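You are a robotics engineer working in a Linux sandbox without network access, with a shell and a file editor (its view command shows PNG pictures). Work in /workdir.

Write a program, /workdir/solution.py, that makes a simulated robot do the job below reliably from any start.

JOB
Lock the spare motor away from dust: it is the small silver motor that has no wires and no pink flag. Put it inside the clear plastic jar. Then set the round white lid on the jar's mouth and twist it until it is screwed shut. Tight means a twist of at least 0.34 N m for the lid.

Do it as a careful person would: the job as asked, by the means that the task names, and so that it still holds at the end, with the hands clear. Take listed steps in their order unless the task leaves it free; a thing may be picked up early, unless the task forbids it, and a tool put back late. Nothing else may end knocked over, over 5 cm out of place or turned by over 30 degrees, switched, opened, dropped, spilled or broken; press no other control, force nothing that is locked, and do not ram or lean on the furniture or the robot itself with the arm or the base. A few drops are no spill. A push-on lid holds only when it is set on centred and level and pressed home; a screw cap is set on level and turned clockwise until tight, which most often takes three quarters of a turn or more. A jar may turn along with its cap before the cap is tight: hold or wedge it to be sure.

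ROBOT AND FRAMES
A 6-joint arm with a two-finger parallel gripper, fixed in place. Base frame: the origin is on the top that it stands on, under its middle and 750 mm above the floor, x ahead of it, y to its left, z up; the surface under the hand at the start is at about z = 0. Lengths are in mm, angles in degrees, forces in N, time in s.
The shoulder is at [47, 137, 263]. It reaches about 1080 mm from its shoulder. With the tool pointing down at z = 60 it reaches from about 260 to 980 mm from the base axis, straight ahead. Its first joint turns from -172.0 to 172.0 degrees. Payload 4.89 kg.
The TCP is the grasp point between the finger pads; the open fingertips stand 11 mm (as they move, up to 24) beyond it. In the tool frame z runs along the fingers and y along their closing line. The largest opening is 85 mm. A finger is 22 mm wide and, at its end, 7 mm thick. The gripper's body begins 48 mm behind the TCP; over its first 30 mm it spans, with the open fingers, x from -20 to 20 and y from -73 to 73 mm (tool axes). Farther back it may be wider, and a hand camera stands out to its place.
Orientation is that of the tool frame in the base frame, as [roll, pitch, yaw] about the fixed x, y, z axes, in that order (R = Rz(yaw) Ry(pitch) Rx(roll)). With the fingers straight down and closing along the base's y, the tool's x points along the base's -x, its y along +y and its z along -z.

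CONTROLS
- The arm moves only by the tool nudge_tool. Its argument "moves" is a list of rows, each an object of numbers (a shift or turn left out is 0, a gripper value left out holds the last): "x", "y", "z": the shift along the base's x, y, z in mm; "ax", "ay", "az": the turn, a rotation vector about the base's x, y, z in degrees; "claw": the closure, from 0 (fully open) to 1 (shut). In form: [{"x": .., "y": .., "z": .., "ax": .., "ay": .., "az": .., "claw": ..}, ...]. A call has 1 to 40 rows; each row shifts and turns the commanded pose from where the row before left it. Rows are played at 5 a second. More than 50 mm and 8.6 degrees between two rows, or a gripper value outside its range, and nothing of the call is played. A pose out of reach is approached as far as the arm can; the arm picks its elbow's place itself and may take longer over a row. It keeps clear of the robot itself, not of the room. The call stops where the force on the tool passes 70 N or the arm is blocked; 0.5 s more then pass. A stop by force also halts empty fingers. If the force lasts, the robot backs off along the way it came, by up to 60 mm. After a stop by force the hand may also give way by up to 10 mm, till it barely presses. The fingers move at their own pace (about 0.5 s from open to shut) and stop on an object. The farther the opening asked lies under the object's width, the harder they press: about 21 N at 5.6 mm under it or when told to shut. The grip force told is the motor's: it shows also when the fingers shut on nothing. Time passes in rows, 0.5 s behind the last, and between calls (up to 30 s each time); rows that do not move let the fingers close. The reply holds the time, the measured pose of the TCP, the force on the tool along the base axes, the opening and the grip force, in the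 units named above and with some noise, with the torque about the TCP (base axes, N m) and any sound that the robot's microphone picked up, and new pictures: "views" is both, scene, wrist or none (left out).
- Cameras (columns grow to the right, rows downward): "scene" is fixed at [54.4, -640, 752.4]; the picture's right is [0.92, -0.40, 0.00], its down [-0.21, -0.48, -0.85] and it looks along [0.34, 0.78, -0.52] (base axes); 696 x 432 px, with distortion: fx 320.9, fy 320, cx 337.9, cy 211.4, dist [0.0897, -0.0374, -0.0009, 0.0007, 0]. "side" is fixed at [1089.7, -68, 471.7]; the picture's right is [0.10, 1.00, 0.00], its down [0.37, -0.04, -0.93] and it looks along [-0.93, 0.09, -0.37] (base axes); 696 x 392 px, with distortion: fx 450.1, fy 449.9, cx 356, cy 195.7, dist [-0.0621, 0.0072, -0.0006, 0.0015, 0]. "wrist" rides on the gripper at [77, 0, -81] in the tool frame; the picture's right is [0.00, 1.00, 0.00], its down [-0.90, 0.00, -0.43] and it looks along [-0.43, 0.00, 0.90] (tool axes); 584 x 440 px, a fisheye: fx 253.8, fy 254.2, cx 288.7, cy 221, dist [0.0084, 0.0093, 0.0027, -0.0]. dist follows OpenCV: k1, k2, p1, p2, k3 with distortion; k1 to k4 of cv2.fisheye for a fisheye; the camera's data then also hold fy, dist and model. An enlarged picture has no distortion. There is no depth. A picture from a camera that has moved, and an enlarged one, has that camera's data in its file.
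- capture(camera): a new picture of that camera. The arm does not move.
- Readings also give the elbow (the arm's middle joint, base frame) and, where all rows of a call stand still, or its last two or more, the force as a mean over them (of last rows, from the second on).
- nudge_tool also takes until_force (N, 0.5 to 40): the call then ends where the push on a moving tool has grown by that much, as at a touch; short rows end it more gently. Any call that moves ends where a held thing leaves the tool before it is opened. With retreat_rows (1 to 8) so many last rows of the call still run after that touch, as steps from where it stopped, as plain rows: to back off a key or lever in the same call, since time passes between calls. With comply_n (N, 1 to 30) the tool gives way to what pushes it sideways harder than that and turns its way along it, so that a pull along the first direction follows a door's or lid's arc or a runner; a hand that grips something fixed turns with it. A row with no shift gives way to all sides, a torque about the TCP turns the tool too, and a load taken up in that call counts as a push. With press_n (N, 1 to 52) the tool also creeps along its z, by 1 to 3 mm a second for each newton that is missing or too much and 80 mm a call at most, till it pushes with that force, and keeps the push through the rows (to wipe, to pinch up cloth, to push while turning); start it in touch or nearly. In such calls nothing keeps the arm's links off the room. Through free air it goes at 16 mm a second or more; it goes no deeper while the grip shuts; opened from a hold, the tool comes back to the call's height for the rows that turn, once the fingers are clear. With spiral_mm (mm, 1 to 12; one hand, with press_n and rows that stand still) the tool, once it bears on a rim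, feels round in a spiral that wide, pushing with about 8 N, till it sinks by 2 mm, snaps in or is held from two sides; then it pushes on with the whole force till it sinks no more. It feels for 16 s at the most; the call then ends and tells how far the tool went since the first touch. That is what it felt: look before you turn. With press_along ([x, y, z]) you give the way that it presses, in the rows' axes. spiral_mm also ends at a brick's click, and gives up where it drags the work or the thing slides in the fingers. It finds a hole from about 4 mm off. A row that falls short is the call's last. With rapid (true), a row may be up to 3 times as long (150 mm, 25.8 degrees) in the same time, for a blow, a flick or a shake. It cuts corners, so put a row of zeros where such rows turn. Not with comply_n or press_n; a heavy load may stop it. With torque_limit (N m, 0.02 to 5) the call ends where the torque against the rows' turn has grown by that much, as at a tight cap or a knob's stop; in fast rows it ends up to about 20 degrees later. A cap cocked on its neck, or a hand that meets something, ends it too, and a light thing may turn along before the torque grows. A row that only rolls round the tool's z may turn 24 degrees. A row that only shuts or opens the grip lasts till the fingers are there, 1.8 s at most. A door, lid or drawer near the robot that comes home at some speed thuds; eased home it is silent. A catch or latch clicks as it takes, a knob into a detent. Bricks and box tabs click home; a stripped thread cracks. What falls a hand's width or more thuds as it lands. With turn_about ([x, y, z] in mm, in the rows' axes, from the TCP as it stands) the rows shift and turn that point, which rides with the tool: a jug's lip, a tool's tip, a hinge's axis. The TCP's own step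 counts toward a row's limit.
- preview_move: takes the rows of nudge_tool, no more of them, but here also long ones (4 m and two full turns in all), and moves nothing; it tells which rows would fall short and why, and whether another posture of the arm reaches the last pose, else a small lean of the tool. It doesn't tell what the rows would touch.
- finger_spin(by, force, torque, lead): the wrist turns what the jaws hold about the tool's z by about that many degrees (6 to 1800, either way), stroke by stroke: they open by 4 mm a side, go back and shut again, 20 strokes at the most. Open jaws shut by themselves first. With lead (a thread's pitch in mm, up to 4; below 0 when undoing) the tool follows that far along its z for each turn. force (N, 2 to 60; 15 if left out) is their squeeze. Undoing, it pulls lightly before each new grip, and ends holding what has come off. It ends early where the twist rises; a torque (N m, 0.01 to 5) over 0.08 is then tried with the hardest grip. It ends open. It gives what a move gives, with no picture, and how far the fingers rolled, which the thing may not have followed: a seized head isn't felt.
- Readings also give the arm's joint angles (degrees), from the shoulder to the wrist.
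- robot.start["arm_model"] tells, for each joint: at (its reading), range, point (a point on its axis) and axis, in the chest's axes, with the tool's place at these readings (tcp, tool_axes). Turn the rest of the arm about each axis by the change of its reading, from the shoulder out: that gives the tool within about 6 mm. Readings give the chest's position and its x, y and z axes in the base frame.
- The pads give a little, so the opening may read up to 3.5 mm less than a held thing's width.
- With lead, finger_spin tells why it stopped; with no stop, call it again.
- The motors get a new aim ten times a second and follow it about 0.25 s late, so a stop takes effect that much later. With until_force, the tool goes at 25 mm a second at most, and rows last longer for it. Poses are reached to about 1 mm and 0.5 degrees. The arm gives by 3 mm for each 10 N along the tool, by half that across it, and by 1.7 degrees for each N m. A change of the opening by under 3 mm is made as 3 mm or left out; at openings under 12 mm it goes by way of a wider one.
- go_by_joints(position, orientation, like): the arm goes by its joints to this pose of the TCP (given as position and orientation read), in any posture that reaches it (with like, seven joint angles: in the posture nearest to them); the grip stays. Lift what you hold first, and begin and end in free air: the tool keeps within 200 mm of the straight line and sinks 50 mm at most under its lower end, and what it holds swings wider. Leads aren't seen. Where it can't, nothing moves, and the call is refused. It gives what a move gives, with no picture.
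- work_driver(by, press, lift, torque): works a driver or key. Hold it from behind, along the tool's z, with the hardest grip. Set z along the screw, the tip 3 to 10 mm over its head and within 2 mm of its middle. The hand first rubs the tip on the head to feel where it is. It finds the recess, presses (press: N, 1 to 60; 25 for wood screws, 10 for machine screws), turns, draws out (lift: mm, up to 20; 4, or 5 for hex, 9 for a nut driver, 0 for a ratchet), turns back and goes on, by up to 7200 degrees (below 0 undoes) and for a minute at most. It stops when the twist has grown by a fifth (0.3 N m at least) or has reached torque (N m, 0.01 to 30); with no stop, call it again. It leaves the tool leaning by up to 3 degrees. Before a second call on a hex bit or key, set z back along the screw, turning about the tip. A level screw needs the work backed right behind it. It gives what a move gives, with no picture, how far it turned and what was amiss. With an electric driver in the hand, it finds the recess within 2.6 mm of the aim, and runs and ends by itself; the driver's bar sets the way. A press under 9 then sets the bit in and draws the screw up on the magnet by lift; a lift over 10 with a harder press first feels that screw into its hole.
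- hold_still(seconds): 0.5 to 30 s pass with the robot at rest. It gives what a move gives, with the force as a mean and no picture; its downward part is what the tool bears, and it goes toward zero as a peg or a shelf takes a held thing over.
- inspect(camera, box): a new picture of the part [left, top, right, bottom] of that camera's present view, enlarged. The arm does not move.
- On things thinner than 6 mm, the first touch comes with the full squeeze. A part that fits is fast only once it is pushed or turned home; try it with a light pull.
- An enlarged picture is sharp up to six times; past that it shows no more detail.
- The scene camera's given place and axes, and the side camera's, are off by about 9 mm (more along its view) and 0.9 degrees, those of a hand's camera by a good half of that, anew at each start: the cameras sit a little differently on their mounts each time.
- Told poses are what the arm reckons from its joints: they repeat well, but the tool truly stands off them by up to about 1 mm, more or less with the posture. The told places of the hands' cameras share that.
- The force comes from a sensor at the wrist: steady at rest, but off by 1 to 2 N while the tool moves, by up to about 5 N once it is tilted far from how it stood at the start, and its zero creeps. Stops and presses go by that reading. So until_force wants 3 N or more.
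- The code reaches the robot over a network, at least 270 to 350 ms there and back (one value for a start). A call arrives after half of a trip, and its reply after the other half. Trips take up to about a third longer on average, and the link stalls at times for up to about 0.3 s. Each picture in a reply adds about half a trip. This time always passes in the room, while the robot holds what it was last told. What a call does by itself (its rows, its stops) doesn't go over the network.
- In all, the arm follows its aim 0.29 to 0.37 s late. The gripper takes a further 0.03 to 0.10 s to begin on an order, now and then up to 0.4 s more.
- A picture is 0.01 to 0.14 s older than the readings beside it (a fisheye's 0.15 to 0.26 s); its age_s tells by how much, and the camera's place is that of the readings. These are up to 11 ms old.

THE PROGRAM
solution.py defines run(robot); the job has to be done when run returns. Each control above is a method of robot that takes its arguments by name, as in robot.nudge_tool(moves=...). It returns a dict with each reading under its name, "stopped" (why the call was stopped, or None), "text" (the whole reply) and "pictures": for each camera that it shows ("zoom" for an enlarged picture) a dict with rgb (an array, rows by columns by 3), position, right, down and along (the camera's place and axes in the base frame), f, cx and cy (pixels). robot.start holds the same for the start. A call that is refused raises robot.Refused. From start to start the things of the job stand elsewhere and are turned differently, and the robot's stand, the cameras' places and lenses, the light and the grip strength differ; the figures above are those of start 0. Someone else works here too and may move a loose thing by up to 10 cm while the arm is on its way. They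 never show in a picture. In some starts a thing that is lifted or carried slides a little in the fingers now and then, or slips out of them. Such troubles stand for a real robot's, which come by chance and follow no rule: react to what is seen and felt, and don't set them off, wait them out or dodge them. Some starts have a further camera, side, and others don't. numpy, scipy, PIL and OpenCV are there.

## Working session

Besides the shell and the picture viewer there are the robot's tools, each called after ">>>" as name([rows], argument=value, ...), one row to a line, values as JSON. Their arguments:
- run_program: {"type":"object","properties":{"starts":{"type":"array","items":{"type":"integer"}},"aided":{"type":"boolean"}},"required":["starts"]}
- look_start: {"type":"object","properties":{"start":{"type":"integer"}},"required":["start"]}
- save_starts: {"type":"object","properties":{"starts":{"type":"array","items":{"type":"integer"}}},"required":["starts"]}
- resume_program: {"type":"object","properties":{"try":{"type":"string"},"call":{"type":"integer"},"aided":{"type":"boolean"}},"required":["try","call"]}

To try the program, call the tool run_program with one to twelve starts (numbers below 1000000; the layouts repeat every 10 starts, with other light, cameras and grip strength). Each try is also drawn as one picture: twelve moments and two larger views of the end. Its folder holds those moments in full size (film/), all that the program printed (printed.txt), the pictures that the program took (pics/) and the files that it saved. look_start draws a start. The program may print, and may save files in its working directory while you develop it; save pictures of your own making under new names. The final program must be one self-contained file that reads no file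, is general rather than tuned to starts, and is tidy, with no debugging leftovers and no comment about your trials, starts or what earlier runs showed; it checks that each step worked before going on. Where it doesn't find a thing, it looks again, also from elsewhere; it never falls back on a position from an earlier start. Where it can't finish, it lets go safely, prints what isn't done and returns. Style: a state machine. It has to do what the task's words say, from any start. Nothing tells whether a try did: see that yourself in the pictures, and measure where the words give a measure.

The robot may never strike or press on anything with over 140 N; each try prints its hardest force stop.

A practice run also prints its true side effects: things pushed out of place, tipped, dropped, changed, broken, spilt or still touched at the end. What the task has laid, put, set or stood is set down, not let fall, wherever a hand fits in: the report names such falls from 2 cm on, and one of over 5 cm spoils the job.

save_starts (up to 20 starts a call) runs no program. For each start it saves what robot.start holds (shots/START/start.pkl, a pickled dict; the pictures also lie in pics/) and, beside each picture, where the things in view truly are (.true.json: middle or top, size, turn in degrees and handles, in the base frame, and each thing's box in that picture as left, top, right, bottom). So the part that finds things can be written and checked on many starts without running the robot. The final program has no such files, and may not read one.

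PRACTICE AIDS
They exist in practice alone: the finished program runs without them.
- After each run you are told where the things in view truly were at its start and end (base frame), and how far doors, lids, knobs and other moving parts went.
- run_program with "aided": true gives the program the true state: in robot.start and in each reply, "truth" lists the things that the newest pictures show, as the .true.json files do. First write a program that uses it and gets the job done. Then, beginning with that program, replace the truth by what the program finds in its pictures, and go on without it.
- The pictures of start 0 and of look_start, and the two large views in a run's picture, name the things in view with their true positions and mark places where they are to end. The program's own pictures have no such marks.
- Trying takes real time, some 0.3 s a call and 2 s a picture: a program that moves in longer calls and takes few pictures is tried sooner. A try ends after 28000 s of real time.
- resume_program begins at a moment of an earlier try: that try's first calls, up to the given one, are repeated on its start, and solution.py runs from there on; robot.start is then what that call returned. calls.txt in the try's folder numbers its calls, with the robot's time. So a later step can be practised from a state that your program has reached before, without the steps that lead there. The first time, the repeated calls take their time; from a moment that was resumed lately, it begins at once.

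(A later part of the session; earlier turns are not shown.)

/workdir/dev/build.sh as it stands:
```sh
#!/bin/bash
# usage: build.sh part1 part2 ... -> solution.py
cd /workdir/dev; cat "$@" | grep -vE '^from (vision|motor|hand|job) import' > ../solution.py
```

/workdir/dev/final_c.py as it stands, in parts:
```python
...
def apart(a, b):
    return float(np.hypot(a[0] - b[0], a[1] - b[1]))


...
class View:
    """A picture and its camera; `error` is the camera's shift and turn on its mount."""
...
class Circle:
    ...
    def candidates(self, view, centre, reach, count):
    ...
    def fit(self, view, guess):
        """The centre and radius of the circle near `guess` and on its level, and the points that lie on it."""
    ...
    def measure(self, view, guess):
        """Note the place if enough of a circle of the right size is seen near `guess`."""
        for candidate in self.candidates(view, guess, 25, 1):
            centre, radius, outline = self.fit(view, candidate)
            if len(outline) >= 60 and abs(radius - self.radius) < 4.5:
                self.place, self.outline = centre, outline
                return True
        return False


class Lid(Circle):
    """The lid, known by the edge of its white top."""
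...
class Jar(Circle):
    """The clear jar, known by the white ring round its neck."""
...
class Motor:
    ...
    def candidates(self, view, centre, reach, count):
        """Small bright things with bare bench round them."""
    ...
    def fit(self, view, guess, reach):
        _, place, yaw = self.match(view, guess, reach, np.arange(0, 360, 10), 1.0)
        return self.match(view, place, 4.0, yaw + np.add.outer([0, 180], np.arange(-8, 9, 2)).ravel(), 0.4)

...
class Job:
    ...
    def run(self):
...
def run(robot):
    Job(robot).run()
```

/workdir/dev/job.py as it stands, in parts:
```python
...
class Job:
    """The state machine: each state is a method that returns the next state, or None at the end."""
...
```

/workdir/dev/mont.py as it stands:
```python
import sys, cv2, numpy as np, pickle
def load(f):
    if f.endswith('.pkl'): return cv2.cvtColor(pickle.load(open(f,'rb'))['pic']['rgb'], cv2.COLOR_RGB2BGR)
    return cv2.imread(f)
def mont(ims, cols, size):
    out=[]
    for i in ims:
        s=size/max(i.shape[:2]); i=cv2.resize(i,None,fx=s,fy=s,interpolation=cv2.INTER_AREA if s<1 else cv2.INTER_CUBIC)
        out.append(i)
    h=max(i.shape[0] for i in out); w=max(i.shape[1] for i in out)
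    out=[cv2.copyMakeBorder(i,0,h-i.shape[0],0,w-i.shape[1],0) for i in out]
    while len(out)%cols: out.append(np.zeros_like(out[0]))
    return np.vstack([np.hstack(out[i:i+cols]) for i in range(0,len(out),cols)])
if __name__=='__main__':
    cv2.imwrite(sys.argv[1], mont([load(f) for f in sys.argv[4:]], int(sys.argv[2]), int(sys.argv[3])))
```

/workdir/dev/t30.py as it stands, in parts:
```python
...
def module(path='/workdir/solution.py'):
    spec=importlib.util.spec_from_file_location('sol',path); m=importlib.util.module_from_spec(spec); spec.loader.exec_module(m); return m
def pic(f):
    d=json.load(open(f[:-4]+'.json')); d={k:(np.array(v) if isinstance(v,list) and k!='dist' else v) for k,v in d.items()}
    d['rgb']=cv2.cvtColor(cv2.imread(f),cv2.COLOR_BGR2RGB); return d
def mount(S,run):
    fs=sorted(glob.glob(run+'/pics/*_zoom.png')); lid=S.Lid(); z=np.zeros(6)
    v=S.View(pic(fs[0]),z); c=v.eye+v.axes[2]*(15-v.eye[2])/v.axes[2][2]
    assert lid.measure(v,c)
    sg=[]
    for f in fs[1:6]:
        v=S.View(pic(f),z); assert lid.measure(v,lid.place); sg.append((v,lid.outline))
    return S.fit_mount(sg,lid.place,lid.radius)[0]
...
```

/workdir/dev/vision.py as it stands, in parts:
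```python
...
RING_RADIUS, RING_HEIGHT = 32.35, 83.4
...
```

```bash
cd /workdir && sed -i 's|c=v.eye+v.axes\[2\]\*(15-v.eye\[2\])/v.axes\[2\]\[2\]|L=v.picture; h,w=v.grey.shape; ray=np.array([(w/2-L["cx"])/L["f"],(h/2-L["cy"])/L["f"],1])@v.axes; c=v.eye+ray*(15-v.eye[2])/ray[2]|' dev/t30.py && python3 dev/t30.py; cat runs/063_start3316/pics/006_zoom.json
```

```text
[ 3.1  1.3 -5.8  0.3  0.3 -0.4]
63 [ 187.  -295.    83.4] [ 187.3 -295.1   83.4] 32.5 120
83 [ 187.  -296.    83.4] [ 187.3 -296.6   83.4] 32.7 57
93 [ 188.  -295.    83.4] [ 187.7 -295.    83.4] 32.6 104
98 [ 187.  -296.    83.4] [ 187.2 -296.7   83.4] 32.8 55
108 [ 188.  -295.    83.4] [ 187.5 -295.    83.4] 32.6 105
113 [ 187.  -296.    83.4] [ 187.2 -296.8   83.4] 32.8 56
123 [ 187.  -295.    83.4] [ 187.3 -295.2   83.4] 32.5 106
127 [ 187.  -296.    83.4] [ 187.2 -296.6   83.4] 32.8 56
137 [ 187.  -295.    83.4] [ 187.3 -295.3   83.4] 32.5 104
142 [ 187.  -296.    83.4] [ 187.3 -296.7   83.4] 32.8 57
152 [ 187.  -295.    83.4] [ 187.4 -295.    83.4] 32.5 106
156 [ 187.  -296.    83.4] [ 187.3 -296.8   83.4] 32.8 54
166 [ 187.  -295.    83.4] [ 187.4 -295.1   83.4] 32.6 106
171 [ 187.  -296.    83.4] [ 187.3 -296.5   83.4] 32.8 55
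180 [ 187.  -295.    83.4] [ 187.3 -295.    83.4] 32.6 105
185 [ 187.  -296.    83.4] [ 187.1 -296.5   83.4] 32.7 58
195 [ 187.  -295.    83.4] [ 187.4 -295.2   83.4] 32.5 106
199 [ 187.  -296.    83.4] [ 187.3 -296.7   83.4] 32.8 57
201 [ 187.  -296.    83.4] [ 187.3 -296.9   83.4] 32.9 58
210 [ 187.  -296.    83.4] [ 186.8 -295.8   83.4] 32.5 109
230 [ 187.  -296.    83.4] [ 186.5 -296.4   83.4] 32.5 94
{"position": [392.7, -50.0, 459.9], "right": [0.0, 1.0, 0.0006], "down": [0.9018, -0.0003, 0.4323], "along": [0.4323, 0.0006, -0.9018], "f": 2024.9, "cx": 1010.0, "cy": 536.1, "age_s": 0.212}
```

```bash
cd /workdir && cat > dev/t31.py <<'E'
import sys,glob,numpy as np
from multiprocessing import Pool
sys.path.insert(0,'/workdir/dev')
from t30 import *
S=module('/workdir/dev/final_c.py')
def one(run):
    try: err=mount(S,run)
    except AssertionError: return run+' no mount'
    out=[]
    for f in sorted(glob.glob(run+'/pics/*_zoom.png'))[6:]:
        v=S.View(pic(f),err); L=v.picture; h,w=v.grey.shape
        ray=np.array([(w/2-L["cx"])/L["f"],(h/2-L["cy"])/L["f"],1])@v.axes
        best=None
        for tag,T,z in (('J',S.Jar(),S.RING_HEIGHT),('l',S.Lid(),15),('L',S.Lid(),103)):
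            T.height=z; c=v.eye+ray*(z-v.eye[2])/ray[2]
            for cand in T.candidates(v,c,25,1):
                ce,r,o=T.fit(v,cand)
                if abs(r-T.radius)<1.2 and len(o)>=20 and (best is None or len(o)>best[1]): best=(tag,len(o))
        out.append('%s%d'%best if best else '-')
    return run[9:]+' '+' '.join(out)
if __name__=='__main__':
    with Pool(4) as p:
        for l in p.map(one,sorted(glob.glob('runs/049_*')+glob.glob('runs/063_*'))): print(l)
E
timeout 550 python3 dev/t31.py 2>&1 | tail -25
```

```text
start220 - J120 J120 - J82 J120 J120 l120 l120 l120 l114 J94 - L95 L120 L112 L120 L120
start221 - J90 J98 - J69 J118 J118 l120 l120 l114 J93 - L103 L96 L112 L103 L104
start222 - J120 - - J120 - J83 J120 J120 l120 l120 l114 J94 - L93 L120 L110 L120 L120
start223 - J120 J119 - J84 J120 J120 l120 l120 l120 l114 J96 - L95 L120 L112 L120 L120
start224 - J120 J113 - J81 J119 J119 l120 l120 l113 J94 - L97 L120 L108 L120 L120
start225 - J120 J120 - J83 J120 J120 l120 l120 l113 J96 - l120 l120 l115 J86 - L21 L120 L111 L120 L120
start226 - J120 - J120 J118 - J79 J120 J120 l120 l120 l120 l112 J93 - L96 L120 L110 L120 L120
start227 - J120 J120 - - - - J83 J120 J120 l120 l120 l113 J96 - L93 L120 L111 L120 L120
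start228 - J120 J120 l20 J80 J120 J120 l120 l120 l120 l112 J95 - L97 L120 L112 L120 L120
start229 - J120 J114 - J84 J118 J118 l120 l120 l113 J94 - L89 L120 L109 L120 L120
start3310 - J120 - L47 J94 J94 J120 J120 - J87 J120 J120 l120 l120 l115 J95 - L102 L120 L109 L120 L120 L120
start3311 - J88 J105 - - - - J67 J118 J119 l120 l120 l120 l114 J94 - L106 L96 L109 L99 L103
start3312 - J120 - - J111 - J70 J110 J111 l120 l120 l120 l114 J94 - L95 L108 L109 L99 L101
start3313 l21 J120 J120 - J82 J120 J120 l120 l120 l113 J96 - L93 L120 L110 L120 L112 L120 L120
start3314 - J120 J111 - J82 J120 J120 l120 l120 l120 l113 J93 - L100 L120 L106 L120 L120
start3315 - J120 J120 - J80 J120 J120 l120 l120 l120 l115 J96 - L91 L120 L111 L120 L120
start3316 - J120 - - J120 J120 J120 J120 - J56 J57 l26 - - J104 J56 J57 l31 - - J105 J56 J56 l26 - - J106 J56 J56 - - l29 J104 J57 J57 l27 - - J106 J55 J57 l29 - L21 J106 J56 J56 l27 - - J105 J57 J58 l27 - - J106 J57 J58 J109 J108 l120 l120 l114 J94 - L105 L100 L107 L98 L101 L120
start3317 - J120 J120 - J83 J120 J120 l120 l120 l112 J93 - L93 L120 L109 L120 L120
start3318 - J120 - J119 J120 - J76 J120 J120 l120 l120 l113 J96 - L96 L120 L111 L120 L120
start3319 - J120 J116 - J82 J120 J119 l120 l120 l114 l120 l120 l120 l113 J98 - - L120 L110 L120 L120
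```

```bash
cd /workdir && for s in 3311 3313 3319; do echo $s; ls runs/063_start$s/pics | grep png | sed 's/.png//' | tr '\n' ' '; echo; done; sed -n 60,90p runs/063_start3319/calls.txt | awk '{printf "%s:%s:%s ",$1,$2,substr($4,1,3)}'; echo; sed -n 30,60p runs/063_start3311/calls.txt | awk '{printf "%s:%s:%s ",$1,$2,substr($4,1,3)}'; echo; sed -n 80,131p runs/063_start3313/calls.txt | awk '{printf "%s:%s:%s ",$1,$2,substr($4,1,3)}'
```

```text
3311
000_scene 000_side 000_wrist 005_wrist 006_zoom 010_zoom 014_zoom 017_zoom 021_zoom 025_zoom 029_wrist 030_zoom 034_wrist 035_zoom 039_zoom 043_zoom 058_zoom 059_wrist 060_zoom 064_zoom 079_zoom 089_zoom 090_zoom 095_zoom 098_zoom 099_zoom 104_zoom 113_zoom 114_zoom 120_zoom 127_zoom 132_zoom 145_zoom 162_zoom 
3313
000_scene 000_side 000_wrist 005_wrist 006_zoom 010_zoom 014_zoom 017_zoom 021_zoom 025_zoom 029_wrist 030_zoom 034_wrist 035_zoom 039_zoom 042_zoom 057_zoom 067_zoom 068_zoom 073_zoom 074_zoom 080_zoom 089_zoom 090_zoom 096_zoom 103_zoom 108_zoom 122_zoom 127_zoom 143_zoom 160_zoom 
3319
000_scene 000_side 000_wrist 004_wrist 006_zoom 010_zoom 014_zoom 017_zoom 021_zoom 025_zoom 029_wrist 030_zoom 034_wrist 035_zoom 039_zoom 043_zoom 057_zoom 067_zoom 068_zoom 073_zoom 074_zoom 080_zoom 096_zoom 100_zoom 101_zoom 106_zoom 114_zoom 115_zoom 121_zoom 128_zoom 133_zoom 144_zoom 160_zoom 
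60:99.5:nud 61:104.5:nud 62:105.6:nud 63:106.1:ins 64:109.0:nud 65:110.6:nud 66:112.8:nud 67:114.2:nud 68:118.9:nud 69:120.1:nud 70:122.5:nud 71:124.0:nud 72:126.1:nud 73:127.9:nud 74:129.5:nud 75:130.8:nud 76:131.3:ins 77:132.8:nud 78:134.2:nud 79:134.6:ins 80:135.2:ins 81:137.1:nud 82:141.9:nud 83:143.1:nud 84:143.5:ins 85:146.4:nud 86:148.6:nud 87:150.8:nud 88:153.4:nud 89:155.2:nud 90:156.3:nud 
30:49.3:nud 31:49.7:ins 32:53.1:nud 33:54.5:nud 34:54.9:ins 35:57.4:nud 36:60.2:nud 37:64.7:nud 38:66.0:nud 39:69.2:nud 40:70.9:nud 41:72.6:nud 42:74.9:nud 43:77.7:nud 44:79.3:nud 45:79.7:ins 46:80.6:cap 47:81.1:ins 48:83.7:nud 49:85.1:nud 50:85.5:ins 51:87.7:nud 52:90.8:nud 53:95.5:nud 54:96.8:nud 55:99.9:nud 56:101.5:nud 57:104.0:nud 58:107.9:nud 59:109.5:nud 60:110.8:nud 
80:135.3:nud 81:136.7:nud 82:137.1:ins 83:142.1:nud 84:143.5:nud 85:144.7:nud 86:145.1:ins 87:148.1:nud 88:150.3:nud 89:152.3:nud 90:154.3:nud 91:156.3:nud 92:162.4:nud 93:164.2:nud 94:165.8:nud 95:167.2:nud 96:169.0:nud 97:170.4:nud 98:170.8:ins 99:175.8:nud 100:177.4:nud 101:178.6:nud 102:179.0:ins 103:181.8:nud 104:184.0:nud 105:186.0:nud 106:188.0:nud 107:190.0:nud 108:192.0:nud 109:194.0:nud 110:199.7:nud 111:201.3:nud 112:202.9:nud 113:204.7:nud 114:206.9:nud 115:208.3:nud 116:208.6:ins 117:212.1:nud 118:215.7:nud 119:217.7:nud 120:219.7:nud 121:221.7:nud 122:226.3:nud 123:228.3:nud 124:230.3:nud 125:231.6:nud 126:233.4:nud 127:236.6:nud 128:238.2:nud 129:239.6:nud 130:239.9:ins 131:242.2:nud 
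```

```bash
cd /workdir && A=runs/063_start3319/pics; B=runs/063_start3311/pics; C=runs/063_start3313/pics; python3 dev/mont.py v/last_c.png 4 330 $A/073_zoom.png $A/080_zoom.png $A/096_zoom.png $A/100_zoom.png $B/043_zoom.png $B/058_zoom.png $B/059_wrist.png $B/064_zoom.png $C/103_zoom.png $C/122_zoom.png $C/143_zoom.png $C/160_zoom.png
```

```text
(no output)
```

View /workdir/v/last_c.png

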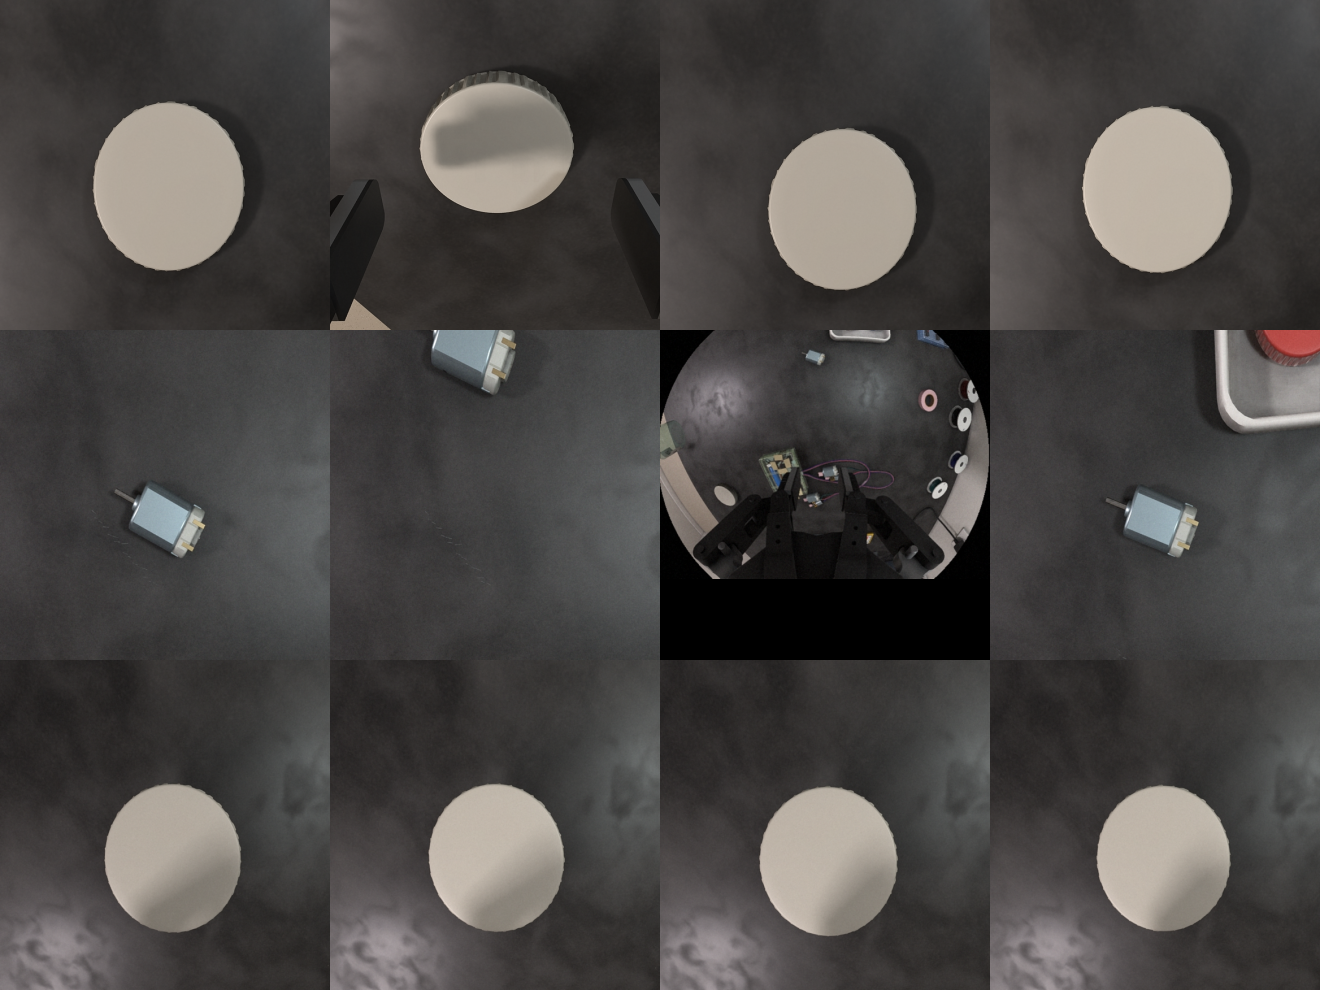

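```bash
cd /workdir && python3 - <<'E'
p='dev/vision.py'; s=open(p).read()
old='''            if len(outline) >= 60 and abs(radius - self.radius) < 4.5:
'''
new='''            as_before = self.place is not None and apart(centre, self.place) < 3 and abs(radius - self.radius) < 1.5
            if len(outline) >= (35 if as_before else 60) and abs(radius - self.radius) < 4.5:
'''
assert s.count(old)==1; s=s.replace(old,new)
old='"""Note the place if enough of a circle of the right size is seen near `guess`."""'
new='"""Note the place if enough of the circle is seen near `guess`; a shorter arc confirms the last place."""'
assert s.count(old)==1; s=s.replace(old,new)
open(p,'w').write(s)
E
dev/build.sh vision.py hand.py job.py; cp solution.py dev/final_d.py; diff dev/final_c.py dev/final_d.py; awk 'length>120' solution.py | head; python3 -m pyflakes solution.py 2>/dev/null; dev/build.sh vision.py hand.py job.py spy.py
```

```text
175c175
<         """Note the place if enough of a circle of the right size is seen near `guess`."""
---
>         """Note the place if enough of the circle is seen near `guess`; a shorter arc confirms the last place."""
178c178,179
<             if len(outline) >= 60 and abs(radius - self.radius) < 4.5:
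---
>             as_before = self.place is not None and apart(centre, self.place) < 3 and abs(radius - self.radius) < 1.5
>             if len(outline) >= (35 if as_before else 60) and abs(radius - self.radius) < 4.5:
```

>>> run_program(starts=[3316], aided=true)

```text
start 3316: the program ran to its end; ended at 200 s after 111 calls; force stops 0; side effects: none; picture: runs/064_start3316/film.png
truly, at the start (base frame, mm): spare motor middle [419.0, -58.0, 8.0], turned 84.0 degrees; parts jar middle [256.0, -213.0, 49.0], turned 57.0 degrees; lid middle [550.0, -210.0, 8.0], turned 0.0 degrees
truly, at the end (base frame, mm): spare motor middle [257.0, -217.0, 12.0], turned 6.0 degrees; parts jar middle [256.0, -214.0, 49.0], turned 37.0 degrees; lid middle [256.0, -214.0, 94.0], turned 106.0 degrees; left pad reverse key middle [469.0, -29.0, 25.0], slid to -0.0 (shut 0.0, open 2.0); left pad outer key middle [454.0, -16.0, 25.0], slid to -0.0 (shut 0.0, open 2.0); left pad inner key middle [482.0, -15.0, 25.0], slid to -0.0 (shut 0.0, open 2.0); left pad forward key middle [467.0, -2.0, 25.0], slid to -0.0 (shut 0.0, open 2.0); lithium cell middle [503.0, -40.0, 9.0], turned 6.0 degrees; remote control lid middle [500.0, -20.0, 20.0], turned to -0.0 degrees (shut 0.0, open 125.0); remote control middle [501.0, -18.0, 10.0], turned 6.0 degrees; right pad reverse key middle [535.0, -22.0, 25.0], slid to -0.0 (shut 0.0, open 2.0); right pad inner key middle [522.0, -9.0, 25.0], slid to -0.0 (shut 0.0, open 2.0); right pad outer key middle [547.0, -7.0, 25.0], slid to -0.0 (shut 0.0, open 2.0); right pad forward key middle [533.0, 6.0, 25.0], slid to -0.0 (shut 0.0, open 2.0)
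truly, parts that move: left pad reverse key slides from 0 (shut) to 2 (open) mm: -0 at the start, -0 to -0 on the way, -0 at the end; left pad inner key slides from 0 (shut) to 2 (open) mm: -0 at the start, -0 to -0 on the way, -0 at the end; left pad outer key slides from 0 (shut) to 2 (open) mm: -0 at the start, -0 to -0 on the way, -0 at the end; left pad forward key slides from 0 (shut) to 2 (open) mm: -0 at the start, -0 to -0 on the way, -0 at the end; right pad inner key slides from 0 (shut) to 2 (open) mm: -0 at the start, -0 to -0 on the way, -0 at the end; right pad reverse key slides from 0 (shut) to 2 (open) mm: -0 at the start, -0 to -0 on the way, -0 at the end; remote control lid turns from 0 (shut) to 125 (open) degrees: -0 at the start, -0 to -0 on the way, -0 at the end; right pad forward key slides from 0 (shut) to 2 (open) mm: -0 at the start, -0 to -0 on the way, -0 at the end
done
```

```bash
cd /workdir && cat > dev/edge.py <<'E'


def run(robot):
    robot.start["pictures"] = robot.capture(camera="wrist")["pictures"]
    job = Job(robot)
    job.hand.mount_error = np.array([3.1, 1.3, -5.8, 0.3, 0.3, -0.4])
    job.hand.held_width = job.hand.opening
    job.jar.place = np.array([187.3, -295.1, RING_HEIGHT])
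    job.picked_at = np.array([419.0, -58.0, 15.0])
    state = job.put_motor
    for _ in range(4):
        print("state:", state.__name__)
        state = state()
        if state == job.pick_lid:
            break
    print("next", state.__name__)
E
dev/build.sh vision.py hand.py job.py edge.py
```

```text
(no output)
```

>>> resume_program(try="063_start3316", call=65)

```text
start 3316: the program ran to its end; ended at 121 s after 13 calls; force stops 0; side effects: none; picture: runs/065_start3316/film.png
truly, at the start (base frame, mm): spare motor middle [419.0, -58.0, 8.0], turned 84.0 degrees; parts jar middle [256.0, -213.0, 49.0], turned 57.0 degrees; lid middle [550.0, -210.0, 8.0], turned 0.0 degrees
truly, at the end (base frame, mm): spare motor middle [178.0, -302.0, 12.0], turned -4.0 degrees; parts jar middle [188.0, -295.0, 49.0], turned 54.0 degrees; spare motor shaft middle [179.0, -284.0, 12.0], turned to -0.0 degrees (shut 0.0, open 360.0); lid middle [550.0, -210.0, 8.0], turned 0.0 degrees
truly, parts that move: left pad reverse key slides from 0 (shut) to 2 (open) mm: -0 at the start, -0 to -0 on the way, -0 at the end; left pad inner key slides from 0 (shut) to 2 (open) mm: -0 at the start, -0 to -0 on the way, -0 at the end; left pad outer key slides from 0 (shut) to 2 (open) mm: -0 at the start, -0 to -0 on the way, -0 at the end; left pad forward key slides from 0 (shut) to 2 (open) mm: -0 at the start, -0 to -0 on the way, -0 at the end; right pad inner key slides from 0 (shut) to 2 (open) mm: -0 at the start, -0 to -0 on the way, -0 at the end; right pad reverse key slides from 0 (shut) to 2 (open) mm: -0 at the start, -0 to -0 on the way, -0 at the end; remote control lid turns from 0 (shut) to 125 (open) degrees: -0 at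 the start, -0 to -0 on the way, -0 at the end; right pad forward key slides from 0 (shut) to 2 (open) mm: -0 at the start, -0 to -0 on the way, -0 at the end
state: put_motor
state: check_motor
next pick_lid
```

```bash
cd /workdir && cp dev/final_d.py solution.py && md5sum solution.py
```

```text
f4ffe2b9829808f4bd0cb5242acc1b71  solution.py
```

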